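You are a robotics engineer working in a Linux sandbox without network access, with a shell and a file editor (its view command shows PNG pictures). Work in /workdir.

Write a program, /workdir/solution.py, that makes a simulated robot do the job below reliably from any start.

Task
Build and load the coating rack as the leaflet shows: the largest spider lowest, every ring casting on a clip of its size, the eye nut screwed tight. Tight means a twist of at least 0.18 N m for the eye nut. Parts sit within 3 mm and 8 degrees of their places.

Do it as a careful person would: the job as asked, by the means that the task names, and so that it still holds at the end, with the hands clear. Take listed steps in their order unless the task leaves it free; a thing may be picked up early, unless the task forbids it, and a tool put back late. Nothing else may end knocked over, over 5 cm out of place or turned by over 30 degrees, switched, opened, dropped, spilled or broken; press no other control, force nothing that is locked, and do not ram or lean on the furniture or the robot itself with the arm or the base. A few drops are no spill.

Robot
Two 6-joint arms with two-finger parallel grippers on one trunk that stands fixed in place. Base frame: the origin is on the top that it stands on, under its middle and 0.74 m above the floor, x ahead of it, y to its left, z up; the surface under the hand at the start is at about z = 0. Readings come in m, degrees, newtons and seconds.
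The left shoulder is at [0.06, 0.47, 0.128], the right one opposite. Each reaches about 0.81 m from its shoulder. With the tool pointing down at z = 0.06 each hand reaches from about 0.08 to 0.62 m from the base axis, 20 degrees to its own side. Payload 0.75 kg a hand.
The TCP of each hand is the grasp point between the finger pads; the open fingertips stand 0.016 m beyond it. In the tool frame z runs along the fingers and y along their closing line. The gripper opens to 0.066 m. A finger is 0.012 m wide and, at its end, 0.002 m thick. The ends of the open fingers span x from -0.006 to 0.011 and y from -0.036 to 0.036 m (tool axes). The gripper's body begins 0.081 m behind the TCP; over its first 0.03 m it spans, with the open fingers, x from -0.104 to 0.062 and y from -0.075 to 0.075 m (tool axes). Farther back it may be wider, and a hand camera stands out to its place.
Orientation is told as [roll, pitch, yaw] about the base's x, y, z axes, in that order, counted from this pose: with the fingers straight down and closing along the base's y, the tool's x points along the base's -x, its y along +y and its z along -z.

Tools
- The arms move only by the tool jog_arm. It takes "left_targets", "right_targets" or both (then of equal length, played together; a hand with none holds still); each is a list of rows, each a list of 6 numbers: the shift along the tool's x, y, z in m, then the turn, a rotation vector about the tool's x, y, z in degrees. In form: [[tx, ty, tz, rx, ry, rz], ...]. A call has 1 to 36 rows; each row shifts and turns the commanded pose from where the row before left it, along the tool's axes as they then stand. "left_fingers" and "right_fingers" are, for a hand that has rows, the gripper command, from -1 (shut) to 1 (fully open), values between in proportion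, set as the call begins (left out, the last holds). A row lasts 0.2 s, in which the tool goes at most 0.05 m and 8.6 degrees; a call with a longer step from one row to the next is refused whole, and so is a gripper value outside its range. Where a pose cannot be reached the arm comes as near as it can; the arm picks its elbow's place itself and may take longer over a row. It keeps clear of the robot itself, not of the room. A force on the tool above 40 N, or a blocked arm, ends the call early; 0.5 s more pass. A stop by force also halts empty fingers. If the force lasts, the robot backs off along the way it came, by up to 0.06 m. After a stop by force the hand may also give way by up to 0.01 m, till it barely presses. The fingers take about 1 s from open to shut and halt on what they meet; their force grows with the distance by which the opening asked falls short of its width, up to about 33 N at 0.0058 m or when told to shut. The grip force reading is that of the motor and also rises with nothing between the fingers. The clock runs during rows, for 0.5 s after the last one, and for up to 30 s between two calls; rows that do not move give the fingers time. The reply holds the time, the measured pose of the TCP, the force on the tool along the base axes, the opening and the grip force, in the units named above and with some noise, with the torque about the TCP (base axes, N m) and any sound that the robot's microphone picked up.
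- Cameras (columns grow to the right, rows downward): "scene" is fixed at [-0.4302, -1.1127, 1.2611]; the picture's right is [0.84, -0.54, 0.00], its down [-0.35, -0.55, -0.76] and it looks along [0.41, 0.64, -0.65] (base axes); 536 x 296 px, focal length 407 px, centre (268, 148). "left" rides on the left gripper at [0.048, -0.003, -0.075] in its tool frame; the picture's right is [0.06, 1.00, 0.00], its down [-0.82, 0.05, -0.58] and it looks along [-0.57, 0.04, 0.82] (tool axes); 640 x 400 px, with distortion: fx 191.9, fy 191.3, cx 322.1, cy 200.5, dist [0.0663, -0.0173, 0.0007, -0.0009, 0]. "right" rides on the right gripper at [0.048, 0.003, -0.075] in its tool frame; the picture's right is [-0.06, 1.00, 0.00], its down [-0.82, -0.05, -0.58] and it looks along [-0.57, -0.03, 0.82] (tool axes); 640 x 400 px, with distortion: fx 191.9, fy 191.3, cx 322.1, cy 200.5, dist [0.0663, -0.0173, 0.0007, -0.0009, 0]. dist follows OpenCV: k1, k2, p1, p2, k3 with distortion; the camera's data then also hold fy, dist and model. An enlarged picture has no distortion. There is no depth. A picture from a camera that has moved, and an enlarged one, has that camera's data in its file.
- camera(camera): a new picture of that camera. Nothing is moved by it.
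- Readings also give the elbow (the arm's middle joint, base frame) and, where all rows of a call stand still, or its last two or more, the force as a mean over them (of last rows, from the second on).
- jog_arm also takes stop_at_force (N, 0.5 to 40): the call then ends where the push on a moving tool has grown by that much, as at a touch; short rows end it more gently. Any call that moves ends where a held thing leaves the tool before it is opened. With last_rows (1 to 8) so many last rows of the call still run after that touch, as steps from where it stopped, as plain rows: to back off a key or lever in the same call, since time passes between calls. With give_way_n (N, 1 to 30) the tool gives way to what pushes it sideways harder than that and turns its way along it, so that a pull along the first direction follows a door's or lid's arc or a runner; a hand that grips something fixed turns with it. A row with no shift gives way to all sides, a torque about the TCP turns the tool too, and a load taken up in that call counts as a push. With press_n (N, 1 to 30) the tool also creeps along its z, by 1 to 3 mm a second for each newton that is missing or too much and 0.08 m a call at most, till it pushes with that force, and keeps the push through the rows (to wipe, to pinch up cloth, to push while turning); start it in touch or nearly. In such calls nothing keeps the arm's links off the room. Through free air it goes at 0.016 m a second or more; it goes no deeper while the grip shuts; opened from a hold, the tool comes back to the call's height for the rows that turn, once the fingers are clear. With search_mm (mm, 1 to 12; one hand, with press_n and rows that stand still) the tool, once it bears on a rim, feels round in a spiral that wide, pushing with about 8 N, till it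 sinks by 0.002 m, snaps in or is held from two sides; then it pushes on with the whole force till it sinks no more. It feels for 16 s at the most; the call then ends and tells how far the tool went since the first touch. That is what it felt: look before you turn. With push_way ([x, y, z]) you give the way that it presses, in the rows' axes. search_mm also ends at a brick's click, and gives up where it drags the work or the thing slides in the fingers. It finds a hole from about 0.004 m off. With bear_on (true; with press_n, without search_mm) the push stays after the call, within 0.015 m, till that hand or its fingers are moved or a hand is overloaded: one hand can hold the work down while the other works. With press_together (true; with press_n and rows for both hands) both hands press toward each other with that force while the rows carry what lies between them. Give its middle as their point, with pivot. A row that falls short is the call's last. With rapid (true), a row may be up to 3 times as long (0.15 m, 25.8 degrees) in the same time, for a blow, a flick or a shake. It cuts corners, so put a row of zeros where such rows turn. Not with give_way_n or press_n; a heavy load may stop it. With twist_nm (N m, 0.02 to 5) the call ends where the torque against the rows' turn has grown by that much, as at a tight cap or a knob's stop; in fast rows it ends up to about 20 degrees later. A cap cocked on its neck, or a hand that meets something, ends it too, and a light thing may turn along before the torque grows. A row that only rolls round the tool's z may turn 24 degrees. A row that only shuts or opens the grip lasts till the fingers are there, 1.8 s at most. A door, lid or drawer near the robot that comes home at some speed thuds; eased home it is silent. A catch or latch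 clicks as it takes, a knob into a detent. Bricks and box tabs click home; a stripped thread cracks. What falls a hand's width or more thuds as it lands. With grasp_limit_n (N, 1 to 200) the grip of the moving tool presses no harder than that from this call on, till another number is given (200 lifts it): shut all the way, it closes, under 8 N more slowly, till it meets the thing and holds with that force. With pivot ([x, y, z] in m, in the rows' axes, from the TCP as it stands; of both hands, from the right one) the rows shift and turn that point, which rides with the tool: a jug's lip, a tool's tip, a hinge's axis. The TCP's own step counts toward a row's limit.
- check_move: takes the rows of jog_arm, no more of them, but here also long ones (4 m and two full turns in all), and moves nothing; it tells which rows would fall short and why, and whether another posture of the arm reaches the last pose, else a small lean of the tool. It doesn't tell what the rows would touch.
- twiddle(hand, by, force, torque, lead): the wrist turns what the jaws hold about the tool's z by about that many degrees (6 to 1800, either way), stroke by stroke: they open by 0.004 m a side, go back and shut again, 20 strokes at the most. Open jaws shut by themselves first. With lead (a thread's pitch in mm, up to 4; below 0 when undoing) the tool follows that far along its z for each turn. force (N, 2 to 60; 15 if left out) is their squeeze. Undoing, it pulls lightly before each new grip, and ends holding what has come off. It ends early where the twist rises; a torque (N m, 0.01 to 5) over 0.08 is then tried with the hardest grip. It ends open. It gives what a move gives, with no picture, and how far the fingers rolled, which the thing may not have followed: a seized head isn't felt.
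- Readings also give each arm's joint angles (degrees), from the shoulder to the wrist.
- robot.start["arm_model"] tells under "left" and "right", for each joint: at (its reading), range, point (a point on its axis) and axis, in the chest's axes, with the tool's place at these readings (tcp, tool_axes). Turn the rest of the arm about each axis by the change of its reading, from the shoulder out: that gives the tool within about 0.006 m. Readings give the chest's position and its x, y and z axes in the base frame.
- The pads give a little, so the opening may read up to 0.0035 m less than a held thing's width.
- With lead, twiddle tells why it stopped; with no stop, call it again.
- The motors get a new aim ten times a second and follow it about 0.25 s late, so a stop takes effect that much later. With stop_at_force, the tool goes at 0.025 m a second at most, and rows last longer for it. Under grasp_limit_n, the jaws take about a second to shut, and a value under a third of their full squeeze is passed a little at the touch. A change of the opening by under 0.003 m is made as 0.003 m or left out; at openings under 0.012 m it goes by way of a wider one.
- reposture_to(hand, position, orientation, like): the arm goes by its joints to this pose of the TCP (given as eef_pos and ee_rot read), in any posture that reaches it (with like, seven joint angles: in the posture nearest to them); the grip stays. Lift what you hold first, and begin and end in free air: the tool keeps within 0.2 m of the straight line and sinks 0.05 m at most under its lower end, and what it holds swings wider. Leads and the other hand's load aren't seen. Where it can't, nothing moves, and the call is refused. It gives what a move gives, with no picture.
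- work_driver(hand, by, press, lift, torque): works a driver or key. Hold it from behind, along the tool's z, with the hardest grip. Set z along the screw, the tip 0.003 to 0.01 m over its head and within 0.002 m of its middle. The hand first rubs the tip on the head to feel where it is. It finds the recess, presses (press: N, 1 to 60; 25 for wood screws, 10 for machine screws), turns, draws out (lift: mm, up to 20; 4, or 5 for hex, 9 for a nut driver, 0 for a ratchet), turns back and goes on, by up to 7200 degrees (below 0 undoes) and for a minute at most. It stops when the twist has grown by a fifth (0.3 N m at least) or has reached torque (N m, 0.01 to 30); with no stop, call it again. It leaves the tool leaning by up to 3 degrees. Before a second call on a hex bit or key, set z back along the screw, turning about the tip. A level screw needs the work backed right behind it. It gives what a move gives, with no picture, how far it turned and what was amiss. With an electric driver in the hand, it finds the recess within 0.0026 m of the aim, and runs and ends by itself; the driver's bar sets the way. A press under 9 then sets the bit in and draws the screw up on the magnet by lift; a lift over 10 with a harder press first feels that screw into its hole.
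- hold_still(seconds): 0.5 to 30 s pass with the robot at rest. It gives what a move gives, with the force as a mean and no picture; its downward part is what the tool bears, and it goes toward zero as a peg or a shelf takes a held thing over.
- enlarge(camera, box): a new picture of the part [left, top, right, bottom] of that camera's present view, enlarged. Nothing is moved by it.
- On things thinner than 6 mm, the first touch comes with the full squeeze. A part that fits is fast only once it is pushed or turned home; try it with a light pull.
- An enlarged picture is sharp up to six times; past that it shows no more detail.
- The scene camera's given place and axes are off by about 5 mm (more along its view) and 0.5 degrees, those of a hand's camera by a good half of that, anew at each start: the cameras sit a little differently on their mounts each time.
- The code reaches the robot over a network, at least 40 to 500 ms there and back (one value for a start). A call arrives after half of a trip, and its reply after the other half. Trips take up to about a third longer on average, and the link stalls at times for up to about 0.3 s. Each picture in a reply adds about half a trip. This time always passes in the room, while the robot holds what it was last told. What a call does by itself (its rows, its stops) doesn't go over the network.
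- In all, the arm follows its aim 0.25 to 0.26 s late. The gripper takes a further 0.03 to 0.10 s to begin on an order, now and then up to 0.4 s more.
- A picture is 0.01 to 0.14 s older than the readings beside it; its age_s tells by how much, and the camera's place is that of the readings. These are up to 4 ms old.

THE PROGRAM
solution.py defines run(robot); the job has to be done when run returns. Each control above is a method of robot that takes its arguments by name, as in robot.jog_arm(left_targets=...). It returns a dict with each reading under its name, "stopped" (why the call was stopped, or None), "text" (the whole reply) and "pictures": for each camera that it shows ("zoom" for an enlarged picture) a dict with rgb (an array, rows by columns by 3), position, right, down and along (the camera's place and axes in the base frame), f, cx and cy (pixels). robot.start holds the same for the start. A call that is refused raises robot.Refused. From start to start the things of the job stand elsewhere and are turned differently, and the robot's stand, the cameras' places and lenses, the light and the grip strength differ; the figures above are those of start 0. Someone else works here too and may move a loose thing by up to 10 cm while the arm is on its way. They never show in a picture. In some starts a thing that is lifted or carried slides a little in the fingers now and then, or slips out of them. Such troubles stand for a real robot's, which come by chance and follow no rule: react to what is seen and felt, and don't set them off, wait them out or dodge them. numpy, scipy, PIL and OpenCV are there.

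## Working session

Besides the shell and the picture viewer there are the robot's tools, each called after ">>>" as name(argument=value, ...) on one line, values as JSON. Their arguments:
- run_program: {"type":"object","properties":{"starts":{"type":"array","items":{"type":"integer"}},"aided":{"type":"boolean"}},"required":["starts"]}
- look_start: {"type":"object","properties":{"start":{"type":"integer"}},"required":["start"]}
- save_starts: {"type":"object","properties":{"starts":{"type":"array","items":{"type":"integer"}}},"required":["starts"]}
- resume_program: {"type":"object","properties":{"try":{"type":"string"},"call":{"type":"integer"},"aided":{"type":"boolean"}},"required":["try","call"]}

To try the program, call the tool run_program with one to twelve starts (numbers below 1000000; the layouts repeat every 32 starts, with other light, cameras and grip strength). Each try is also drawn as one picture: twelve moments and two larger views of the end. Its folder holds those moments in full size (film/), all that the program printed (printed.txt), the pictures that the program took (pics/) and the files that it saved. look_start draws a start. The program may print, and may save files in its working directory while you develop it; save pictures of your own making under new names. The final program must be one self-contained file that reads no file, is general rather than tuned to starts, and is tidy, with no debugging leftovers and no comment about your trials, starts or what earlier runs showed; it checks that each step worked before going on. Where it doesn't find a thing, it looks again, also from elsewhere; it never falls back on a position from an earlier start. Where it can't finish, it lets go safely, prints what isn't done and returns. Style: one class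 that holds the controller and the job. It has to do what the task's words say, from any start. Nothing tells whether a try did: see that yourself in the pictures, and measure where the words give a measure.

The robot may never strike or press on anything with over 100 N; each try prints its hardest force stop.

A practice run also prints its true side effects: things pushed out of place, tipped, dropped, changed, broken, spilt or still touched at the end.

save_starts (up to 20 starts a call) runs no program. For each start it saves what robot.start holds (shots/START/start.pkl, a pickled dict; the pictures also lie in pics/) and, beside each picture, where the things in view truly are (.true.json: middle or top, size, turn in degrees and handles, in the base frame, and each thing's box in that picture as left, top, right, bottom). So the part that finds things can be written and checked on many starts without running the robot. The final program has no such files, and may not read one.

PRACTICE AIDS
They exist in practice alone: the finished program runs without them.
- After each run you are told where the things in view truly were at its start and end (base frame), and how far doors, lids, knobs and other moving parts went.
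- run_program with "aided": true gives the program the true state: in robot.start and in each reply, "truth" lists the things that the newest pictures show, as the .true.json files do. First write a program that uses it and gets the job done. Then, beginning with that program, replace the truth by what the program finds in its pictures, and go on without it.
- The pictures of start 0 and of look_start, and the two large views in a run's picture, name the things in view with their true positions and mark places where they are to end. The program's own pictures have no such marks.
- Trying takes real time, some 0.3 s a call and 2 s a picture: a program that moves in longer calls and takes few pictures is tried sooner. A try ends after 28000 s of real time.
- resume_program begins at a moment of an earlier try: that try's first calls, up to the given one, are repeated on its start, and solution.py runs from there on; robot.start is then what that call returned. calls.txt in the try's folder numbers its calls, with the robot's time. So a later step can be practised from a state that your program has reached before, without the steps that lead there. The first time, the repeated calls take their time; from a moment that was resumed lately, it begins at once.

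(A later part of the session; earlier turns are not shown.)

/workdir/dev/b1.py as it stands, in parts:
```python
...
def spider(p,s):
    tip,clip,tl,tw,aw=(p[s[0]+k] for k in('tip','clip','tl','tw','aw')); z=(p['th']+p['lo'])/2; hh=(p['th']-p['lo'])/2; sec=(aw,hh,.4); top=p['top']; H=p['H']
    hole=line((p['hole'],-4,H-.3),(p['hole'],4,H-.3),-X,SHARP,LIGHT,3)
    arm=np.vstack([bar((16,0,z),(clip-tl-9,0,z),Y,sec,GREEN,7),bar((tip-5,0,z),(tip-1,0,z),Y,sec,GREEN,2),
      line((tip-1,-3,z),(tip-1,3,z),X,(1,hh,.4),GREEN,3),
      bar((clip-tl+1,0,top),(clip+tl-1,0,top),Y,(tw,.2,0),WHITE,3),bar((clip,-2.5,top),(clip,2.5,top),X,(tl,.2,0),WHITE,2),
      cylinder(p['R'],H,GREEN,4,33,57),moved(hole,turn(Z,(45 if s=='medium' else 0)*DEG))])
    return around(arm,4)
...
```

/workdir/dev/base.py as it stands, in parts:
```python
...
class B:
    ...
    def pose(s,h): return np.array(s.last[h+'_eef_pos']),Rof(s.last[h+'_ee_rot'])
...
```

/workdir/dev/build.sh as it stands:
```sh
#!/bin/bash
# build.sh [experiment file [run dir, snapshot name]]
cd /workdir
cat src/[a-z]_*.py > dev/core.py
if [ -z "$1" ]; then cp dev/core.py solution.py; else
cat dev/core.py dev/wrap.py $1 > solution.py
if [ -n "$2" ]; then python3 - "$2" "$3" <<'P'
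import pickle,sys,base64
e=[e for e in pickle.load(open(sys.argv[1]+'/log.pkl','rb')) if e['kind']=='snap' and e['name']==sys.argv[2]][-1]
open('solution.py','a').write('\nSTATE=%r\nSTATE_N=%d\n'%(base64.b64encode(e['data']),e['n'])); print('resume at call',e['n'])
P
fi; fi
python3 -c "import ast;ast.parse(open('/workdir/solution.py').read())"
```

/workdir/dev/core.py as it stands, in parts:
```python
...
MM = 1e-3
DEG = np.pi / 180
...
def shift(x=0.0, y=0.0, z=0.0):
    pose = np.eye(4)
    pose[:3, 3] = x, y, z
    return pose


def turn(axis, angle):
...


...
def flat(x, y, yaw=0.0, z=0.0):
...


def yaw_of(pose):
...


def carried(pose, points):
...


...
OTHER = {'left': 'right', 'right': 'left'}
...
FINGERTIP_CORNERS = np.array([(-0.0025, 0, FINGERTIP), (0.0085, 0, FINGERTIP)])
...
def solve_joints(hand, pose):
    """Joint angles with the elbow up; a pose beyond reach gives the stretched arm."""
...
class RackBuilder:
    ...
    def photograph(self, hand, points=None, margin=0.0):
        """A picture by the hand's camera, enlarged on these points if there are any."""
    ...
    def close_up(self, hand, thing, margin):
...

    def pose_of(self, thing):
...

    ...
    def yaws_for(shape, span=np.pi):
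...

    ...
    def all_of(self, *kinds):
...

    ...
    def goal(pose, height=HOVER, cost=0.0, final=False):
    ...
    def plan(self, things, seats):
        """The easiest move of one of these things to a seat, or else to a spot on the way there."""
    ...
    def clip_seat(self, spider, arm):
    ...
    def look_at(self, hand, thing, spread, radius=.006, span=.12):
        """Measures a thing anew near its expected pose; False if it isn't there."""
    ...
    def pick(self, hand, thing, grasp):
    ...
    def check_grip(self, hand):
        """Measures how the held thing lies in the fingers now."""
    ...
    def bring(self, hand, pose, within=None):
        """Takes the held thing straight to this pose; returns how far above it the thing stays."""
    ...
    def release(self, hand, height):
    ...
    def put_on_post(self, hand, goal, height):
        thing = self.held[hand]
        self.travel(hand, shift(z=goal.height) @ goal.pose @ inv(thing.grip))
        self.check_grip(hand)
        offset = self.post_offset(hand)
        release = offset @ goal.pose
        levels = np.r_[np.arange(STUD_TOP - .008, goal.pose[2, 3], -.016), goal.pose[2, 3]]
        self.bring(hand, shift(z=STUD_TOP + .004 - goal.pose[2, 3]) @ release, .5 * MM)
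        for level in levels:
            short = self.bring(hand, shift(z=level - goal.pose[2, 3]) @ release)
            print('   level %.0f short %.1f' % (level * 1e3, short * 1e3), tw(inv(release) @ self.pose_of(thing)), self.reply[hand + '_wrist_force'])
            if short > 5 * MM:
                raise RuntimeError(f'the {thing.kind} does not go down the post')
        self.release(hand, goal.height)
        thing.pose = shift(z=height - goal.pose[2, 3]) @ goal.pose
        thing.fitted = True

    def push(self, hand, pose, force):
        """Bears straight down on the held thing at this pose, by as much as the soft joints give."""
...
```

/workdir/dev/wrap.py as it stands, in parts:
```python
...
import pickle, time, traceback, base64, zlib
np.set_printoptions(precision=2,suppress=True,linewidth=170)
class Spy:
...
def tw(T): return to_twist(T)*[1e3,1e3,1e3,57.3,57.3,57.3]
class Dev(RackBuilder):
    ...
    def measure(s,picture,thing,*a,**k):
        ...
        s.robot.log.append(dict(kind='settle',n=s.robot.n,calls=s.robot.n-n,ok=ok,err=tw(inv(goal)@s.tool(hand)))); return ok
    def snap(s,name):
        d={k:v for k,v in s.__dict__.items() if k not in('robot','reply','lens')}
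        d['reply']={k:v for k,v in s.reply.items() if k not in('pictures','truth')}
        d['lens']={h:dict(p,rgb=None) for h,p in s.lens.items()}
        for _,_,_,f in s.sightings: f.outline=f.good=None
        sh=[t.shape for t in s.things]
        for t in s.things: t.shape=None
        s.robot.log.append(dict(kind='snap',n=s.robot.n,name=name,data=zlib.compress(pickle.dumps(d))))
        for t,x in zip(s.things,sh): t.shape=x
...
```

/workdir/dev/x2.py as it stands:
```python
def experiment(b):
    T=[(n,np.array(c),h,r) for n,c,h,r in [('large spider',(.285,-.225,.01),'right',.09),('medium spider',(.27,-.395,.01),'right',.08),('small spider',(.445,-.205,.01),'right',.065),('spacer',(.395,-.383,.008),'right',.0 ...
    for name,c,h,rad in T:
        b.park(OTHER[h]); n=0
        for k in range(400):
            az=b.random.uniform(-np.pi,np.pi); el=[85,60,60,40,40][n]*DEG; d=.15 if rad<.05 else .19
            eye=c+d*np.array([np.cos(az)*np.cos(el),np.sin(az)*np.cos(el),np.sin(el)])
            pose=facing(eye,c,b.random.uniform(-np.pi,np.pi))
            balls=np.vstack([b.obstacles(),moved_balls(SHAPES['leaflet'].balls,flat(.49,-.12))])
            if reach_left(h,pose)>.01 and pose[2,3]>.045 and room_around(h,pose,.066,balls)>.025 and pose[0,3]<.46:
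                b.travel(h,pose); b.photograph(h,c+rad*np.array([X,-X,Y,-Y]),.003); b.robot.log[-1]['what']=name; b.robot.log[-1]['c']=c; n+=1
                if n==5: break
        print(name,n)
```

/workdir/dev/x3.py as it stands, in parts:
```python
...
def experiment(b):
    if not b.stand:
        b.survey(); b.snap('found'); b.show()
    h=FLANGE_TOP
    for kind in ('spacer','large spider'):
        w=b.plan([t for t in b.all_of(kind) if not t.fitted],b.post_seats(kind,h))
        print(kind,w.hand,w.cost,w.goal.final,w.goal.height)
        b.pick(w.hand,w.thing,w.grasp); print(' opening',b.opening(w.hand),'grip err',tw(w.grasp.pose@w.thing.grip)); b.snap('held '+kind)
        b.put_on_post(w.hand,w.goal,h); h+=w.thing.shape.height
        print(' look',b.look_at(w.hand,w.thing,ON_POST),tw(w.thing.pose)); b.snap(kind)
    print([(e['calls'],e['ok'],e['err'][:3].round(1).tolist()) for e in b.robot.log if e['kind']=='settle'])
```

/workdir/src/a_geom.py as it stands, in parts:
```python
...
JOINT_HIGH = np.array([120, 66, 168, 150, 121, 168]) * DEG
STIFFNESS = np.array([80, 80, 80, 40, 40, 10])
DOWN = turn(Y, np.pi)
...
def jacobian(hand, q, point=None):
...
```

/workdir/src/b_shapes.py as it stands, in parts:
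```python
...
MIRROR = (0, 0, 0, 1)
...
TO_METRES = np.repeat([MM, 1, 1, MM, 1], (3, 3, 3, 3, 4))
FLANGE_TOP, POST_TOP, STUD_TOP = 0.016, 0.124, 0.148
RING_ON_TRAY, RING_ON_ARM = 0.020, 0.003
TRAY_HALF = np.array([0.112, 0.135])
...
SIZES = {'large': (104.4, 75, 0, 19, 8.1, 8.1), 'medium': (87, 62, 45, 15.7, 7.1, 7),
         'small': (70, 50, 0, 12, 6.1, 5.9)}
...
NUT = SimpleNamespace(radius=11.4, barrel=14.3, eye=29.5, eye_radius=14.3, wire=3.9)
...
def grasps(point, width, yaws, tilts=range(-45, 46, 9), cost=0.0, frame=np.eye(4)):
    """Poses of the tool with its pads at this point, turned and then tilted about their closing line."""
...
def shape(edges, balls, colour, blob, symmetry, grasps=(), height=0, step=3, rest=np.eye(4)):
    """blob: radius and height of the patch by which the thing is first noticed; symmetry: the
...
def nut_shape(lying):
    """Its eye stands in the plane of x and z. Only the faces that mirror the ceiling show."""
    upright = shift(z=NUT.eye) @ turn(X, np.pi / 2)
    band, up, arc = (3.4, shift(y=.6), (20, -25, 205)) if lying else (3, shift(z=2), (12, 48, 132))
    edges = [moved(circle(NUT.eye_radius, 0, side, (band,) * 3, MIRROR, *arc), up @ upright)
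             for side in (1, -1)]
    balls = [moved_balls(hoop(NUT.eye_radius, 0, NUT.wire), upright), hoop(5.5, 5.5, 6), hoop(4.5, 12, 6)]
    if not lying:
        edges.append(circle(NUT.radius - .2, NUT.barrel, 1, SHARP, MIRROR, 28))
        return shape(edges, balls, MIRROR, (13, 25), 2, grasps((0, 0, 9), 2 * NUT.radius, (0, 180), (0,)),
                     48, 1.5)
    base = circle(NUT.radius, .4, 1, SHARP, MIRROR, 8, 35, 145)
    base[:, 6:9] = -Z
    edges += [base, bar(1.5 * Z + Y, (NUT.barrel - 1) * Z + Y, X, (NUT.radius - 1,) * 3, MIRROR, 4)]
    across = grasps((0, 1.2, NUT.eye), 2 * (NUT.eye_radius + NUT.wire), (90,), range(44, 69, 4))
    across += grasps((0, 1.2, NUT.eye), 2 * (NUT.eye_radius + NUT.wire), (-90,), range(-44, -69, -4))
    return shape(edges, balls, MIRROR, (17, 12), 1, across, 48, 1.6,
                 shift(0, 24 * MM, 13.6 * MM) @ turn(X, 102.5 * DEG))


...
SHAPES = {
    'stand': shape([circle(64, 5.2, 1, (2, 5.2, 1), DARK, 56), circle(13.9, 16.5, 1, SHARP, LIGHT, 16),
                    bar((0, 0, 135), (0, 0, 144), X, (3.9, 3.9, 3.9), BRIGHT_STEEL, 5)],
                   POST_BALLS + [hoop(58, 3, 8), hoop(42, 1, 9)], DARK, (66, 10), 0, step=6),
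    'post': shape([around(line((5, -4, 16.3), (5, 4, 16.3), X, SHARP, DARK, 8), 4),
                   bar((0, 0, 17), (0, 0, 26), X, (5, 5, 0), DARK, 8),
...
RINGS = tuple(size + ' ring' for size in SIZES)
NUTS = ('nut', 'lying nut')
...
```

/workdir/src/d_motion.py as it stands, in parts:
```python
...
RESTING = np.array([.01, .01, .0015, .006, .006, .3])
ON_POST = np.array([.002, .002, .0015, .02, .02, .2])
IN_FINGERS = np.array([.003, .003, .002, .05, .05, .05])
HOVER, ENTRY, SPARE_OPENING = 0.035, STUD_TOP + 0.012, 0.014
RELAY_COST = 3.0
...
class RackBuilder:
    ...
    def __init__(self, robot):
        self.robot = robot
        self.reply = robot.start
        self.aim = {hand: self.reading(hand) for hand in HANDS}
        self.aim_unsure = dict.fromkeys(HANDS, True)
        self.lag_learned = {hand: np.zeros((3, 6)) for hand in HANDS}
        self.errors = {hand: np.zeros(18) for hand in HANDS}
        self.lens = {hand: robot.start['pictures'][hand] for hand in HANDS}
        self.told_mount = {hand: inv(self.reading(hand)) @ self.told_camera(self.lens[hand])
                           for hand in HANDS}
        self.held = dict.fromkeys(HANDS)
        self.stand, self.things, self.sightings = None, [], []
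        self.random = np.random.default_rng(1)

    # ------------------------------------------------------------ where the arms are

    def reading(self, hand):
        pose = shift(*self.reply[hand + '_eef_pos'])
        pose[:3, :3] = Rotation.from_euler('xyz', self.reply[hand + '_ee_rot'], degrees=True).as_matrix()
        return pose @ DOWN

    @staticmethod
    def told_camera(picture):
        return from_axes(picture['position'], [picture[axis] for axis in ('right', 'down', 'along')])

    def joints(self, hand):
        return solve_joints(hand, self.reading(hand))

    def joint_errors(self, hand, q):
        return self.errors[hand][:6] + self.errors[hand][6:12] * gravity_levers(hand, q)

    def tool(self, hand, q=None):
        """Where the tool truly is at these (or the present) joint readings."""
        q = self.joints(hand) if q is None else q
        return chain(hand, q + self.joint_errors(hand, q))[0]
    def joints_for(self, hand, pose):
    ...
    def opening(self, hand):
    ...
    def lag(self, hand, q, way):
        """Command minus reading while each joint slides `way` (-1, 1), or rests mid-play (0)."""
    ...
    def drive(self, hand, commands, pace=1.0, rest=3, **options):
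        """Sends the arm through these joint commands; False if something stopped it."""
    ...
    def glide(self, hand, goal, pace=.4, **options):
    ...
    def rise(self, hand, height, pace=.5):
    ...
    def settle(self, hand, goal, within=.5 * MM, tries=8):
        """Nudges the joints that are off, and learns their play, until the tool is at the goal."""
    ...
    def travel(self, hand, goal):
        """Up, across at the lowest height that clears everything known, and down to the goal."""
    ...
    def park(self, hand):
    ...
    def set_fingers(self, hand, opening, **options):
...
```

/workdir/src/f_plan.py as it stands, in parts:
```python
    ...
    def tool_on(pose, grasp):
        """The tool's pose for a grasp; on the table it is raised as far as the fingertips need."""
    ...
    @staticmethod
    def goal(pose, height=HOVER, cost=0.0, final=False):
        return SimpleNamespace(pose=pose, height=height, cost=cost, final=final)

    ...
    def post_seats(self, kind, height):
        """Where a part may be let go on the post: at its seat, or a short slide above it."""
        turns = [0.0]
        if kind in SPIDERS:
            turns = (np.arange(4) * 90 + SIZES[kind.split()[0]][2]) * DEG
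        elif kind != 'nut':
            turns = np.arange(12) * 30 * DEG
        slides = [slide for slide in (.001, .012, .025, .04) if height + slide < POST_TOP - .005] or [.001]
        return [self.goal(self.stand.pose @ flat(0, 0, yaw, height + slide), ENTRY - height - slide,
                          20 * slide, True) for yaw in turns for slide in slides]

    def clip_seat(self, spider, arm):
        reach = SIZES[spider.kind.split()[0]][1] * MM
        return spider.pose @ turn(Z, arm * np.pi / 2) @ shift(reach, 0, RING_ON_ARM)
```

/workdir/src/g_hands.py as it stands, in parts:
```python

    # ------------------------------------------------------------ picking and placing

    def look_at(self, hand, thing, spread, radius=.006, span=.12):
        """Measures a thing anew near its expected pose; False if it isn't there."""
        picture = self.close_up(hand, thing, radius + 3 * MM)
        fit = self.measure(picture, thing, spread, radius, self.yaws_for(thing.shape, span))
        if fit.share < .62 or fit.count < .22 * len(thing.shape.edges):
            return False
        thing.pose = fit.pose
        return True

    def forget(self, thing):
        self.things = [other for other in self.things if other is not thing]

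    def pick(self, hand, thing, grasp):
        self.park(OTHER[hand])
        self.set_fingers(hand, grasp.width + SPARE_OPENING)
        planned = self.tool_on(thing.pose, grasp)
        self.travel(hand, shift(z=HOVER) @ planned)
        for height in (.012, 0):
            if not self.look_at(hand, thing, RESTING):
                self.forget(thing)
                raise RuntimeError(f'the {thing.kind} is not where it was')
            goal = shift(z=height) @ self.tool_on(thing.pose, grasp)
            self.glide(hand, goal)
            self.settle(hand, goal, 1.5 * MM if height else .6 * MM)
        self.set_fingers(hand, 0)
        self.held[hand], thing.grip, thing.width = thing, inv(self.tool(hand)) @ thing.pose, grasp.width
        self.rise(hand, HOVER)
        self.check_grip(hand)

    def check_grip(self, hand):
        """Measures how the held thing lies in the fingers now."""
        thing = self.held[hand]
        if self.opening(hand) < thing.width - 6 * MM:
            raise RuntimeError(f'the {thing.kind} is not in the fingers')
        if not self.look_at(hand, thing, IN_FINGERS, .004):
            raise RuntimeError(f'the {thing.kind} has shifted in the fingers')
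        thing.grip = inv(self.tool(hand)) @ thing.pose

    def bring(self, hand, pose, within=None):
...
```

View /workdir/view/a.png

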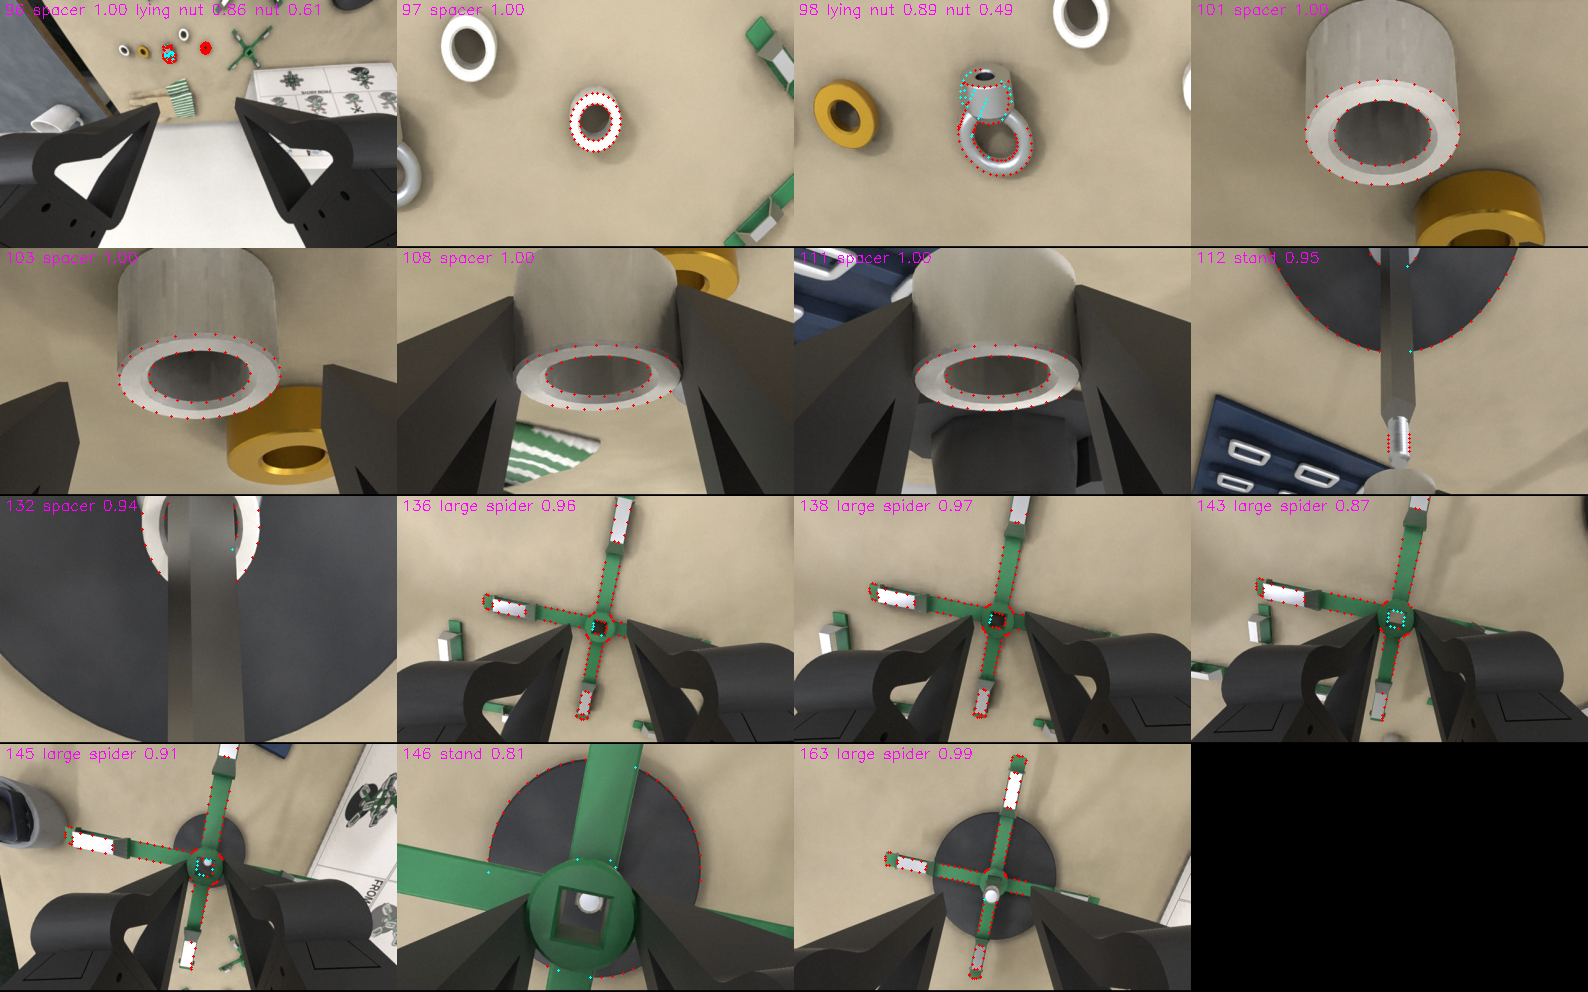

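```bash
cd /workdir; sed -i 's/FLANGE_TOP, POST_TOP, STUD_TOP = 0.016, 0.124, 0.148/FLANGE_TOP, POST_TOP, STUD_TOP = 0.018, 0.126, 0.148/' src/b_shapes.py
cat > dev/x4.py <<'E'
def experiment(b):
    sp=b.all_of('large spider')[0]
    for arm in (0,1):
        w=b.plan([t for t in b.all_of('large ring') if not t.fitted],[b.goal(b.clip_seat(sp,arm),.03,0,True)]); h=w.hand; t=w.thing
        print(h,w.cost,w.goal.final,tw(w.goal.pose))
        b.pick(h,t,w.grasp); print(' opening',b.opening(h),w.grasp.width,'grip err',tw(w.grasp.pose@t.grip))
        b.travel(h,shift(z=.03)@w.goal.pose@inv(t.grip)); b.check_grip(h)
        print(' look',b.look_at(h,sp,ON_POST),tw(sp.pose)); seat=b.clip_seat(sp,arm)
        b.bring(h,shift(z=.014)@seat,.7*MM); b.snap('over%d'%arm)
        def rep(n): print('  ',n,tw(inv(seat)@b.pose_of(t)),b.reply[h+'_wrist_force'],b.reply[h+'_torque'],(solve_joints(h,b.aim[h])-b.joints(h))/DEG)
        rep('over'); b.bring(h,shift(z=.003)@seat); rep('touch')
        for F in (4,8,12,16,20,25):
            ok=b.push(h,seat,F); rep(F)
            if not ok: break
        b.photograph(h,carried(seat,t.shape.edges[:,:3]),.02)
        b.push(h,seat,1); rep(1); b.check_grip(h); rep('seen')
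        b.release(h,.03); print(' look',b.look_at(h,sp,ON_POST),b.look_at(h,t,ON_POST),tw(inv(b.clip_seat(sp,arm))@t.pose)); t.fitted=True; b.snap('ring%d'%arm)
E
dev/build.sh dev/x4.py runs/016_start11 'large spider'
```

```text
resume at call 163
```

>>> resume_program(try="016_start11", call=163, aided=true)

```text
start 11: the program ran to its end; ended at 369 s after 27 calls; force stops 1, the hardest at 40 N; side effects: cr large1 is still touched; picture: runs/017_start11/film.png
truly, at the start (base frame, m): spacer middle [0.427, -0.327, 0.008], turned -91.0 degrees; large spider middle [0.285, -0.225, 0.01], turned -45.0 degrees; large ring casting middle [0.255, 0.439, 0.023], turned -10.0 degrees; large ring casting middle [0.243, 0.374, 0.023], turned -10.0 degrees; large ring casting middle [0.232, 0.309, 0.023], turned -10.0 degrees; large ring casting middle [0.221, 0.244, 0.023], turned -10.0 degrees; spacer middle [0.395, -0.383, 0.008], turned -90.0 degrees; medium spider middle [0.27, -0.395, 0.01], turned -45.0 degrees; medium ring casting middle [0.332, 0.426, 0.023], turned -10.0 degrees; medium ring casting middle [0.32, 0.361, 0.023], turned -10.0 degrees; medium ring casting middle [0.309, 0.296, 0.023], turned -10.0 degrees; medium ring casting middle [0.298, 0.231, 0.023], turned -10.0 degrees; spacer middle [0.422, -0.55, 0.008], turned 75.0 degrees; small spider middle [0.445, -0.205, 0.01], turned -45.0 degrees; small ring casting middle [0.399, 0.414, 0.023], turned -10.0 degrees; small ring casting middle [0.387, 0.349, 0.023], turned -10.0 degrees
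truly, at the end (base frame, m): spacer middle [0.427, -0.327, 0.008], turned -91.0 degrees; large spider middle [0.31, 0.01, 0.044], turned -88.0 degrees; large ring casting middle [0.255, 0.439, 0.023], turned -10.0 degrees; large ring casting middle [0.384, 0.015, 0.038], turned 1.0 degrees; large ring casting middle [0.232, 0.309, 0.023], turned -10.0 degrees; large ring casting middle [0.221, 0.244, 0.023], turned -10.0 degrees; spacer middle [0.395, -0.383, 0.008], turned -90.0 degrees; medium spider middle [0.27, -0.395, 0.01], turned -45.0 degrees; medium ring casting middle [0.332, 0.426, 0.023], turned -10.0 degrees; medium ring casting middle [0.32, 0.361, 0.023], turned -10.0 degrees; medium ring casting middle [0.309, 0.296, 0.023], turned -10.0 degrees; medium ring casting middle [0.298, 0.231, 0.023], turned -10.0 degrees; spacer middle [0.31, 0.01, 0.026], turned 128.0 degrees; small spider middle [0.445, -0.205, 0.01], turned -45.0 degrees; small ring casting middle [0.399, 0.414, 0.023], turned -10.0 degrees; small ring casting middle [0.387, 0.349, 0.023], turned -10.0 degrees
left 7.4712211625632445 True [387.45  11.83  35.88  -0.22   0.06   0.66]
 opening 0.034 0.035397 grip err [ 0.02  0.28  0.45 -0.22  0.76 -0.03]
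 look False [312.45  10.95  32.96  -0.22   0.06   0.66]
   over [ 0.19  0.14 13.63  0.12 -0.07 -0.19] [1.0, -2.0, -0.9] [0.08, 0.05, 0.01] [ 0.17 -1.47 -0.79 -0.06  0.15  0.28]
   touch [-0.25  0.64  0.76  0.12  0.12  0.25] [-1.8, 2.8, 0.3] [-0.05, -0.07, -0.01] [ 0.03 -0.6  -0.34  0.1  -0.09 -0.04]
   4 [-0.28  1.22 -3.23  0.31  0.23  0.38] [-0.7, 0.5, 6.8] [-0.13, -0.01, -0.01] [ 0.08 -0.04  0.26  0.12 -0.03 -0.28]
   8 [ -1.52   2.41 -12.29   0.88   0.76   0.24] [2.7, -3.0, 12.8] [-0.01, -0.02, 0.07] [ 0.09  0.85  0.75  0.12  0.35 -0.13]
   12 [ -3.32   4.5  -22.62   1.83   1.51   0.31] [2.8, -4.5, 17.8] [-0.18, 0.03, 0.03] [ 0.09  1.43  1.57  0.14  0.24 -0.17]
   16 [ -3.32   4.38 -23.02   1.73   1.5    0.51] [5.6, -8.5, 34.9] [-0.3, 0.17, 0.11] [ 0.1   3.07  2.31  0.22  0.44 -0.35]
  # 187 jog_arm STOPPED stopped in row 2 (left hand): the force on the tool passed its limit at 40 N (the readings are from after the stop); the commanded pose is now the measured one []
   20 [ -3.09   3.62 -21.03   1.54   1.39   0.29] [-0.5, 1.2, 0.2] [-0.06, -0.05, -0.01] [ 0.03 -1.43 -0.42 -0.   -0.06  0.04]
   1 [ -2.75   4.56 -19.35   1.75   1.2    0.31] [0.8, -0.7, -0.7] [-0.1, -0.02, -0.02] [ 0.06 -2.66 -0.84 -0.    0.08 -0.23]
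Traceback (most recent call last):
  File "solution.py", line 1308, in run
    try: experiment(b)
         ~~~~~~~~~~^^^
  File "solution.py", line 1327, in experiment
    b.push(h,seat,1); rep(1); b.check_grip(h); rep('seen')
                              ~~~~~~~~~~~~^^^
  File "solution.py", line 1194, in check_grip
    raise RuntimeError(f'the {thing.kind} has shifted in the fingers')
RuntimeError: the large ring has shifted in the fingers
cpu 1 calls 190
```

```bash
cd /workdir; python3 dev/v.py 017_start11 list; python3 dev/v.py 017_start11 160:200 4 .62
```

```text
167 l z3.7 large ring 0.99 87 (243,373,19)
169 l z3.3 large ring 1.00 88 (243,373,20)
173 l z3.3 large ring 1.00 74 (242,373,55)
175 l z3.2 large ring 0.97 71 (389,11,65)
176 l z1.2 large spider 0.91 29 (313,12,33)
188 l z2.1 
190 l z3.4 large ring 0.39 18 (394,20,11)
```

View /workdir/view/a.png

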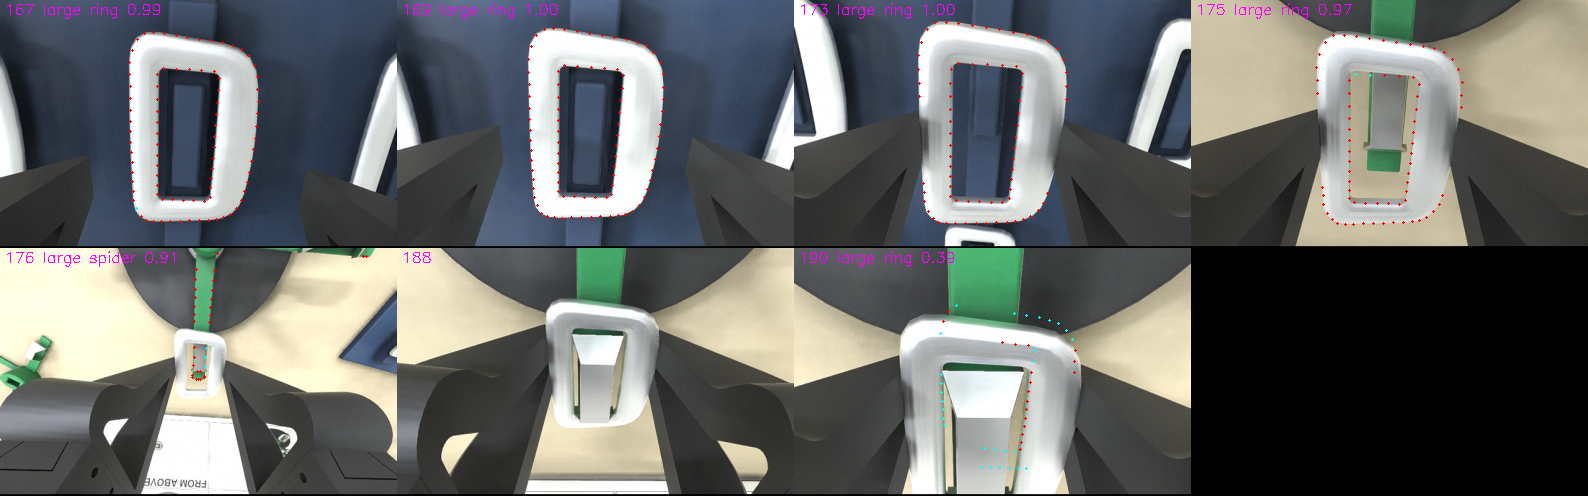

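```bash
cd /workdir; sed -i 's/STIFFNESS = np.array(\[80, 80, 80, 40, 40, 10\])/STIFFNESS = np.array([200, 200, 200, 80, 80, 20])/' src/a_geom.py
cat > dev/x4.py <<'E'
def tr(b,*names):
    print('    truth',[(t['name'][:8],t.get('centre'),t['yaw'],t['tilt'],t['foot_top_z']) for t in b.robot.truth if any(n in t['name'] for n in names) and norm(np.array(t['centre'][:2])-b.stand.pose[:2,3])<.11])
def experiment(b):
    sp=b.all_of('large spider')[0]; h='left'; t=b.held[h]; seat=b.clip_seat(sp,0); grip=t.grip
    def rep(n): print('  ',n,tw(inv(seat)@b.tool(h)@grip),b.reply[h+'_wrist_force'],b.reply[h+'_torque'])
    for z in (.011,.008,.005,.002,0,-.002):
        b.bring(h,shift(z=z)@seat); rep(z)
    b.photograph(h); tr(b,'large')
    b.set_fingers(h,.048); b.held[h]=None; b.photograph(h); tr(b,'large')
    b.rise(h,.012); b.set_fingers(h,.023)
    top=shift(z=.008)@seat@inv(grip)
    b.glide(h,top); rep('on top')
    for F in (5,10,15,20,26,32):
        q=b.joints_for(h,top); give=-F*jacobian(h,q)[2]/STIFFNESS
        ok=b.drive(h,[q+give+b.lag(h,q,0)],pace=.2); rep(F)
        if not ok: break
    print(b.reply['text'])
    b.photograph(h); tr(b,'large')
    b.glide(h,shift(z=.006)@top); b.set_fingers(h,.048); b.photograph(h); tr(b,'large')
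    b.glide(h,seat@inv(grip)); b.set_fingers(h,0); rep('grip')
    for k in range(3): b.rise(h,.005); rep('up')
    b.photograph(h); tr(b,'large')
E
dev/build.sh dev/x4.py runs/017_start11 over0
```

```text
resume at call 181
```

>>> resume_program(try="017_start11", call=181, aided=true)

```text
start 11: the program ran to its end; ended at 395 s after 28 calls; force stops 0; side effects: cr large1 is still touched; picture: runs/018_start11/film.png
truly, at the start (base frame, m): spacer middle [0.427, -0.327, 0.008], turned -91.0 degrees; large spider middle [0.285, -0.225, 0.01], turned -45.0 degrees; large ring casting middle [0.255, 0.439, 0.023], turned -10.0 degrees; large ring casting middle [0.243, 0.374, 0.023], turned -10.0 degrees; large ring casting middle [0.232, 0.309, 0.023], turned -10.0 degrees; large ring casting middle [0.221, 0.244, 0.023], turned -10.0 degrees; spacer middle [0.395, -0.383, 0.008], turned -90.0 degrees; medium spider middle [0.27, -0.395, 0.01], turned -45.0 degrees; medium ring casting middle [0.332, 0.426, 0.023], turned -10.0 degrees; medium ring casting middle [0.32, 0.361, 0.023], turned -10.0 degrees; medium ring casting middle [0.309, 0.296, 0.023], turned -10.0 degrees; medium ring casting middle [0.298, 0.231, 0.023], turned -10.0 degrees; spacer middle [0.422, -0.55, 0.008], turned 75.0 degrees; small spider middle [0.445, -0.205, 0.01], turned -45.0 degrees; small ring casting middle [0.399, 0.414, 0.023], turned -10.0 degrees; small ring casting middle [0.387, 0.349, 0.023], turned -10.0 degrees
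truly, at the end (base frame, m): spacer middle [0.427, -0.327, 0.008], turned -91.0 degrees; large spider middle [0.31, 0.01, 0.044], turned -91.0 degrees; large ring casting middle [0.387, 0.009, 0.057], turned 0.0 degrees; large ring casting middle [0.221, 0.244, 0.023], turned -10.0 degrees; spacer middle [0.395, -0.383, 0.008], turned -90.0 degrees; medium spider middle [0.27, -0.395, 0.01], turned -45.0 degrees; medium ring casting middle [0.332, 0.426, 0.023], turned -10.0 degrees; medium ring casting middle [0.298, 0.231, 0.023], turned -10.0 degrees; spacer middle [0.31, 0.01, 0.026], turned 127.0 degrees; small spider middle [0.445, -0.205, 0.01], turned -45.0 degrees; small ring casting middle [0.399, 0.414, 0.023], turned -10.0 degrees; small ring casting middle [0.387, 0.349, 0.023], turned -10.0 degrees; small ring casting middle [0.376, 0.284, 0.023], turned -10.0 degrees; small ring casting middle [0.365, 0.219, 0.023], turned -10.0 degrees; brass collar middle [0.429, -0.503, 0.005], turned -18.0 degrees; eye nut middle [0.439, -0.433, 0.008], turned 85.0 degrees
 [ 1.23  0.18  0.84 -0.17 -0.2   0.03] [-0.3, 1.3, 4.6] [0.0, 0.03, 0.01]
    truth [('large sp', [0.31, 0.01, 0.044], -90.0, 3, [0.029, 0.06]), ('large ri', [0.384, 0.012, 0.039], 1.0, 4, [0.034, 0.043])]
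    truth [('large sp', [0.31, 0.01, 0.044], -90.0, 0, [0.034, 0.054]), ('large ri', [0.385, 0.011, 0.039], 0.0, 0, [0.036, 0.041])]
   on top [-0.47 -1.18  9.52 -0.17 -0.19 -0.1 ] [2.5, -4.3, 0.0] [0.06, 0.04, 0.0]
   5 [-1.79 -0.01  6.26  0.1   0.22 -0.17] [0.5, -1.0, 0.8] [0.09, 0.0, -0.03]
   10 [-2.14  0.18  3.37  0.39  0.44 -0.04] [1.2, -1.3, 7.9] [-0.02, 0.1, -0.01]
   15 [-2.27  0.38  2.68  0.39  0.54 -0.04] [0.1, -1.4, 15.0] [-0.07, 0.15, 0.03]
   20 [-2.22  0.9   2.1   0.47  0.74 -0.03] [-0.6, -0.2, 18.7] [-0.1, 0.11, 0.02]
   26 [-2.42  1.12  1.7   0.57  0.75  0.07] [-0.2, 0.0, 25.9] [-0.23, 0.16, 0.01]
   32 [-2.19  0.62  0.29  0.48  0.64  0.07] [2.2, -1.6, 33.0] [0.16, -0.06, 0.14]
time_s: 381.4
left_eef_pos: [0.3819, 0.0083, 0.0527]
left_ee_rot: [1.5, -4.7, 2.8]
left_wrist_force: [2.2, -1.6, 33.0]
left_mean force: [0.96, -1.95, 31.5]
left_torque: [0.16, -0.06, 0.14]
left_gripper_width: 0.023
left_finger_force: 0.1
left_joint angles: [56.9, 47.4, 0.0, 49.5, -4.9, 82.2, 60.3]
left_elbow: [0.2027, 0.2511, 0.2869]
right_eef_pos: [0.2484, -0.4735, 0.2687]
right_ee_rot: [-2.1, 0.1, -0.9]
right_wrist_force: [0.5, -0.7, -0.6]
right_mean force: [0.16, 0.03, 0.01]
right_torque: [-0.02, 0.01, 0.01]
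right_gripper_width: 0.0381
right_finger_force: 0.1
right_joint angles: [1.2, -31.5, 0.0, 111.3, -2.1, 100.5, 1.6]
right_elbow: [-0.0459, -0.472, 0.415]
left joints allow a turn about the tool's z of: [230.0, -110.0]
chest position: [-0.0001, -0.0, 0.1279]
chest axes: [[1.0, 0.0, 0.0004], [0.0, 1.0, 0.0], [-0.0004, 0.0, 1.0]]
    truth [('large sp', [0.31, 0.01, 0.045], -90.0, 6, [0.021, 0.068]), ('large ri', [0.385, 0.012, 0.032], 0.0, 6, [0.026, 0.037])]
    truth [('large sp', [0.31, 0.01, 0.044], -90.0, 1, [0.032, 0.057]), ('large ri', [0.385, 0.012, 0.037], 0.0, 1, [0.034, 0.041])]
   grip [ 0.15  0.03 -0.64  0.01  0.11  0.15] [-1.4, 2.1, 2.2] [-0.07, 0.06, -0.04]
   up [ 0.55 -0.61  4.54  0.01  0.12  0.23] [0.5, 0.1, -1.6] [-0.08, 0.0, -0.03]
   up [ 0.88 -1.29 11.13 -0.08  0.01  0.29] [0.1, 0.1, -1.1] [-0.08, -0.03, -0.01]
   up [ 1.71 -2.2  19.01 -0.27 -0.09  0.15] [-0.2, -0.8, -0.4] [-0.08, -0.03, 0.0]
    truth [('large sp', [0.31, 0.01, 0.044], -91.0, 0, [0.034, 0.054]), ('large ri', [0.387, 0.009, 0.057], 0.0, 1, [0.053, 0.06])]
cpu 0 calls 209
```

```bash
cd /workdir; python3 - <<'E'
def sub(path,a,b):
    s=open(path).read(); assert s.count(a)==1,(path,a,s.count(a)); open(path,'w').write(s.replace(a,b))
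G='/workdir/src/g_hands.py';B='/workdir/src/b_shapes.py'; F='/workdir/src/f_plan.py'
sub(B,"RING_ON_ARM = 0.020, 0.003","RING_ON_ARM = 0.020, 0.002")
sub(B,"grasps((0, 0, 9), 2 * NUT.radius, (0, 180), (0,)),","on_axis,")
sub(B,"        return shape(edges, balls, MIRROR, (13, 25)","        on_axis = grasps((-2.5, 0, 9), 22, (0,), (0,)) + grasps((2.5, 0, 9), 22, (180,), (0,))\n        return shape(edges, balls, MIRROR, (13, 25)")
s=open(F).read(); a=s.index("    def clip_seat")
s=s[:a]+'''    @staticmethod
    def clip_seat(spider, arm, pose=None):
        """The place of the ring on this arm, with the spider at its own or at the given pose."""
        reach = SIZES[spider.kind.split()[0]][1] * MM
        return (spider.pose if pose is None else pose) @ turn(Z, arm * np.pi / 2) @ shift(reach, 0, RING_ON_ARM)
'''
open(F,'w').write(s)
open(G,'w').write('''
    # ------------------------------------------------------------ picking and placing

    def sight(self, hand, thing, spread, radius=.006, span=.12, picture=None):
        """The thing's pose, measured anew near the expected one; None if it isn't there."""
        picture = picture or self.close_up(hand, thing, radius + 3 * MM)
        fit = self.measure(picture, thing, spread, radius, self.yaws_for(thing.shape, span))
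        return fit.pose if fit.share > .62 and fit.count >= 12 else None

    def forget(self, thing):
        self.things = [other for other in self.things if other is not thing]
        self.last_seen = thing.pose[:2, 3]

    def locate(self, hand, thing, spread):
        pose = self.sight(hand, thing, spread)
        if pose is None:
            self.forget(thing)
            raise RuntimeError(f'the {thing.kind} is not where it was')
        thing.pose = pose

    def pick(self, hand, thing, grasp):
        self.park(OTHER[hand])
        self.set_fingers(hand, grasp.width + SPARE_OPENING)
        self.travel(hand, shift(z=HOVER) @ self.tool_on(thing.pose, grasp))
        for height in (.012, 0):
            self.locate(hand, thing, RESTING)
            goal = shift(z=height) @ self.tool_on(thing.pose, grasp)
            self.glide(hand, goal)
            self.settle(hand, goal, 1.5 * MM if height else .6 * MM)
        self.set_fingers(hand, 0)
        self.held[hand], thing.grip, thing.width = thing, inv(self.tool(hand)) @ thing.pose, grasp.width
        self.rise(hand, HOVER)
        self.check_grip(hand)

    def check_grip(self, hand):
        """Measures how the held thing lies in the fingers now."""
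        thing = self.held[hand]
        if self.opening(hand) < thing.width - 6 * MM:
            raise RuntimeError(f'the {thing.kind} is not in the fingers')
        pose = self.sight(hand, thing, IN_FINGERS, .004)
        if pose is None:
            raise RuntimeError(f'the {thing.kind} has shifted in the fingers')
        thing.grip = inv(self.tool(hand)) @ pose

    def carry(self, hand, pose):
        self.travel(hand, pose @ inv(self.held[hand].grip))
        self.check_grip(hand)

    def bring(self, hand, pose, within=None):
        """Takes the held thing straight to this pose; returns how far above it the thing stays."""
        goal = pose @ inv(self.held[hand].grip)
        self.glide(hand, goal)
        if within:
            self.settle(hand, goal, within)
        return self.pose_of(self.held[hand])[2, 3] - pose[2, 3]

    def release(self, hand, pose, height):
        """Lets go of the thing, which comes to rest at this pose, and lifts the hand off it."""
        thing = self.held[hand]
        thing.pose, self.held[hand] = pose, None
        self.set_fingers(hand, thing.width + SPARE_OPENING)
        self.rise(hand, height)

    def set_down(self, hand, spot):
        thing = self.held[hand]
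        self.carry(hand, shift(z=HOVER) @ spot)
        tips = carried(spot @ inv(thing.grip), FINGERTIP_CORNERS)[:, 2].min()
        self.bring(hand, shift(z=max(.5 * MM, MM - tips)) @ spot, MM)
        thing.kind = thing.kind.replace('lying ', '')
        thing.shape = SHAPES[thing.kind]
        self.release(hand, spot, HOVER)

    def post_offset(self, hand):
        """How far the post's tip lies, as this hand sees it now, from where it is expected."""
        seen = self.sight(hand, self.stand, ON_POST, 0)
        seen = self.stand.pose if seen is None else seen
        return shift(*(seen - self.stand.pose)[:3] @ (0, 0, STUD_TOP, 1))

    def put_on_post(self, hand, goal):
        thing, height = self.held[hand], goal.pose[2, 3]
        self.carry(hand, shift(z=goal.height) @ goal.pose)
        release = self.post_offset(hand) @ goal.pose
        self.bring(hand, shift(z=STUD_TOP + .004 - height) @ release, .5 * MM)
        for level in np.r_[np.arange(STUD_TOP - .008, height + .004, -.016), height]:
            if self.bring(hand, shift(z=level - height) @ release) > 5 * MM:
                raise RuntimeError(f'the {thing.kind} does not go down the post')
        self.release(hand, goal.seat, goal.height)
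        seen = self.sight(hand, thing, ON_POST, 0)
        print('   on post', None if seen is None else tw(inv(goal.seat) @ seen))

    def put_on_clip(self, hand, spider, arm):
        ring = self.held[hand]

        def look():
            ends = carried(spider.pose @ turn(Z, arm * np.pi / 2), np.outer((0, spider.shape.radius), X))
            picture = self.photograph(hand, ends, .02)
            pose = self.sight(hand, spider, ON_POST, 0, .06, picture)
            if pose is None:
                raise RuntimeError(f'could not see the clip on the {spider.kind}')
            return picture, self.clip_seat(spider, arm, pose)

        self.carry(hand, shift(z=OVER_CLIP) @ self.clip_seat(spider, arm))
        seat = look()[1]
        self.bring(hand, shift(z=.016) @ seat, .8 * MM)
        if self.bring(hand, shift(z=1.5 * MM) @ seat, .6 * MM) > 4 * MM:
            raise RuntimeError(f'the {ring.kind} does not go over its clip')
        self.release(hand, seat, OVER_CLIP)
        picture, seat = look()
        seen = self.sight(hand, ring, ON_POST, picture=picture)
        print('   on clip', None if seen is None else tw(inv(seat) @ seen))
''')
sub(F,'''    def goal(pose, height=HOVER, cost=0.0, final=False):
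        return SimpleNamespace(pose=pose, height=height, cost=cost, final=final)''','''    def goal(pose, height=HOVER, cost=0.0, seat=None):
        """Where a thing is let go, from how high it comes down, and its seat in the rack, if any."""
        return SimpleNamespace(pose=pose, height=height, cost=cost, seat=seat)''')
sub(F,'''        return [self.goal(self.stand.pose @ flat(0, 0, yaw, height + slide), ENTRY - height - slide,
                          20 * slide, True) for yaw in turns for slide in slides]''','''        seats = [self.stand.pose @ flat(0, 0, yaw, height) for yaw in turns]
        return [self.goal(shift(z=slide) @ seat, ENTRY - height - slide, 20 * slide, seat)
                for seat in seats for slide in slides]''')
sub('/workdir/src/d_motion.py',"HOVER, ENTRY, SPARE_OPENING = 0.035, STUD_TOP + 0.012, 0.014","HOVER, OVER_CLIP, ENTRY, SPARE_OPENING = 0.035, 0.03, STUD_TOP + 0.012, 0.014")
sub('/workdir/src/d_motion.py',"        self.random = np","        self.last_seen = None\n        self.random = np")
E
cat > src/i_job.py <<'E'

    # ------------------------------------------------------------ the job

    def loose(self, kinds):
        return [thing for thing in self.all_of(*kinds) if not thing.fitted]

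    def install(self, kinds, seats, fit_in):
        """Brings one loose thing of these kinds to one of the seats."""
        for _ in range(4):
            way = self.plan(self.loose(kinds), seats)
            self.pick(way.hand, way.thing, way.grasp)
            if way.goal.seat is None:
                self.set_down(way.hand, way.goal.pose)
            else:
                fit_in(way.hand, way.goal)
                way.thing.fitted = True
                return way.thing

    def stack(self, kind):
        height = FLANGE_TOP + sum(thing.shape.height for thing in self.things
                                  if thing.fitted and thing.kind not in RINGS)
        return self.install((kind,), self.post_seats(kind, height), self.put_on_post)

    def load(self, spider, arm):
        seat = self.clip_seat(spider, arm)
        self.install((spider.kind.replace('spider', 'ring'),), [self.goal(seat, OVER_CLIP, seat=seat)],
                     lambda hand, _: self.put_on_clip(hand, spider, arm))
E
python3 - <<'E'
s=open('/workdir/dev/wrap.py').read()
s=s.replace("    def snap(s,name):","""    def plan(s,*a,**k):
        w=super().plan(*a,**k); P=w.goal.pose@w.grasp.pose
        print('%d %s %s c%.1f t%d%s'%(s.robot.n,w.thing.kind,w.hand[0],w.cost,np.arccos(min(1,-P[2,2]))/DEG,(' s%d'%(w.goal.cost/20*1e3) if w.goal.cost>.03 else '') if w.goal.seat is not None else ' ->(%d,%d)\\n'%tuple(w.goal.pose[:2,3]*1e3)),end='')
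        return w
    def snap(s,name):""")
s=s.replace("precision=2","precision=1")
open('/workdir/dev/wrap.py','w').write(s)
E
cat > dev/x5.py <<'E'
def tr(b,*names):
    print('    truth',[(t['name'][:8],t.get('centre'),t['yaw'],t['tilt']) for t in b.robot.truth if any(n in t['name'] for n in names) and norm(np.array(t['centre'][:2])-b.stand.pose[:2,3])<.11])
def experiment(b):
    for t in b.things:
        if t.fitted: t.pose=b.stand.pose@flat(0,0,round((yaw_of(t.pose)-yaw_of(b.stand.pose))/np.pi*2)*np.pi/2,.018 if t.kind=='spacer' else .034)
    for size in SIZES:
        if size!='large': b.stack('spacer'); sp=b.stack(size+' spider')
        else: sp=b.all_of('large spider')[0]
        for arm in range(4): b.load(sp,arm)
        b.snap(size)
    b.stack('collar'); b.snap('collar'); tr(b,'')
    seats=b.post_seats('nut',.136)
    w=b.plan(b.loose(NUTS),seats); b.pick(w.hand,w.thing,w.grasp); b.snap('nut1'); b.set_down(w.hand,w.goal.pose); b.snap('stood')
    w=b.plan(b.loose(NUTS),seats); b.pick(w.hand,w.thing,w.grasp); b.snap('nut2'); print(b.opening(w.hand),tw(w.grasp.pose@w.thing.grip))
E
dev/build.sh dev/x5.py runs/016_start11 'large spider'
```

```text
resume at call 163
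```

>>> resume_program(try="016_start11", call=163, aided=true)

```text
start 11: the program ran to its end; ended at 660 s after 180 calls; force stops 0; side effects: none; picture: runs/019_start11/film.png
truly, at the start (base frame, m): spacer middle [0.427, -0.327, 0.008], turned -91.0 degrees; large spider middle [0.285, -0.225, 0.01], turned -45.0 degrees; large ring casting middle [0.255, 0.439, 0.023], turned -10.0 degrees; large ring casting middle [0.243, 0.374, 0.023], turned -10.0 degrees; large ring casting middle [0.232, 0.309, 0.023], turned -10.0 degrees; large ring casting middle [0.221, 0.244, 0.023], turned -10.0 degrees; spacer middle [0.395, -0.383, 0.008], turned -90.0 degrees; medium spider middle [0.27, -0.395, 0.01], turned -45.0 degrees; medium ring casting middle [0.332, 0.426, 0.023], turned -10.0 degrees; medium ring casting middle [0.32, 0.361, 0.023], turned -10.0 degrees; medium ring casting middle [0.309, 0.296, 0.023], turned -10.0 degrees; medium ring casting middle [0.298, 0.231, 0.023], turned -10.0 degrees; spacer middle [0.422, -0.55, 0.008], turned 75.0 degrees; small spider middle [0.445, -0.205, 0.01], turned -45.0 degrees; small ring casting middle [0.399, 0.414, 0.023], turned -10.0 degrees; small ring casting middle [0.387, 0.349, 0.023], turned -10.0 degrees
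truly, at the end (base frame, m): spacer middle [0.309, 0.01, 0.062], turned 61.0 degrees; large spider middle [0.31, 0.01, 0.044], turned -89.0 degrees; large ring casting middle [0.307, 0.085, 0.039], turned 91.0 degrees; large ring casting middle [0.385, 0.013, 0.039], turned 1.0 degrees; large ring casting middle [0.313, -0.065, 0.039], turned -89.0 degrees; large ring casting middle [0.235, 0.007, 0.039], turned -179.0 degrees; spacer middle [0.395, -0.383, 0.008], turned -90.0 degrees; medium spider middle [0.268, -0.395, 0.01], turned -45.0 degrees; medium ring casting middle [0.332, 0.426, 0.023], turned -10.0 degrees; medium ring casting middle [0.32, 0.361, 0.023], turned -10.0 degrees; medium ring casting middle [0.309, 0.296, 0.023], turned -10.0 degrees; medium ring casting middle [0.298, 0.231, 0.023], turned -10.0 degrees; spacer middle [0.31, 0.01, 0.026], turned 128.0 degrees; small spider middle [0.445, -0.205, 0.01], turned -45.0 degrees; small ring casting middle [0.399, 0.414, 0.023], turned -10.0 degrees; small ring casting middle [0.387, 0.349, 0.023], turned -10.0 degrees
163 large ring l c7.5 t0   on clip [ 0.8 -0.4 -0.6  0.   1.3  0. ]
190 large ring l c3.7 t14   on clip [ 0.5 -0.4  0.3 -0.5  0.5 -0.6]
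211 large ring l c3.8 t14   on clip [-0.4 -0.6  0.9  0.4  0.6 -0.5]
241 large ring l c8.0 t14 ->(200,-123)
269 large ring r c0.7 t14   on clip [ 0.2  0.   0.8 -0.2  0.8  0.3]
300 spacer r c1.8 t18 s12   on post [ 0.8  1.2  1.  -0.4  0.2  0. ]
334 medium spider r c1.4 t18 s12  # 343 jog_arm STOPPED stopped in row 7 (right hand): the held thing left the tool; the commanded pose is now the measured one []
Traceback (most recent call last):
  File "solution.py", line 1355, in run
    try: experiment(b)
         ~~~~~~~~~~^^^
  File "solution.py", line 1365, in experiment
    if size!='large': b.stack('spacer'); sp=b.stack(size+' spider')
                                            ~~~~~~~^^^^^^^^^^^^^^^^
  File "solution.py", line 1293, in stack
    return self.install((kind,), self.post_seats(kind, height), self.put_on_post)
           ~~~~~~~~~~~~^^^^^^^^^^^^^^^^^^^^^^^^^^^^^^^^^^^^^^^^^^^^^^^^^^^^^^^^^^
  File "solution.py", line 1282, in install
    self.pick(way.hand, way.thing, way.grasp)
    ~~~~~~~~~^^^^^^^^^^^^^^^^^^^^^^^^^^^^^^^^
  File "solution.py", line 1194, in pick
    self.check_grip(hand)
    ~~~~~~~~~~~~~~~^^^^^^
  File "solution.py", line 1200, in check_grip
    raise RuntimeError(f'the {thing.kind} is not in the fingers')
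RuntimeError: the medium spider is not in the fingers
cpu 9 calls 343
```

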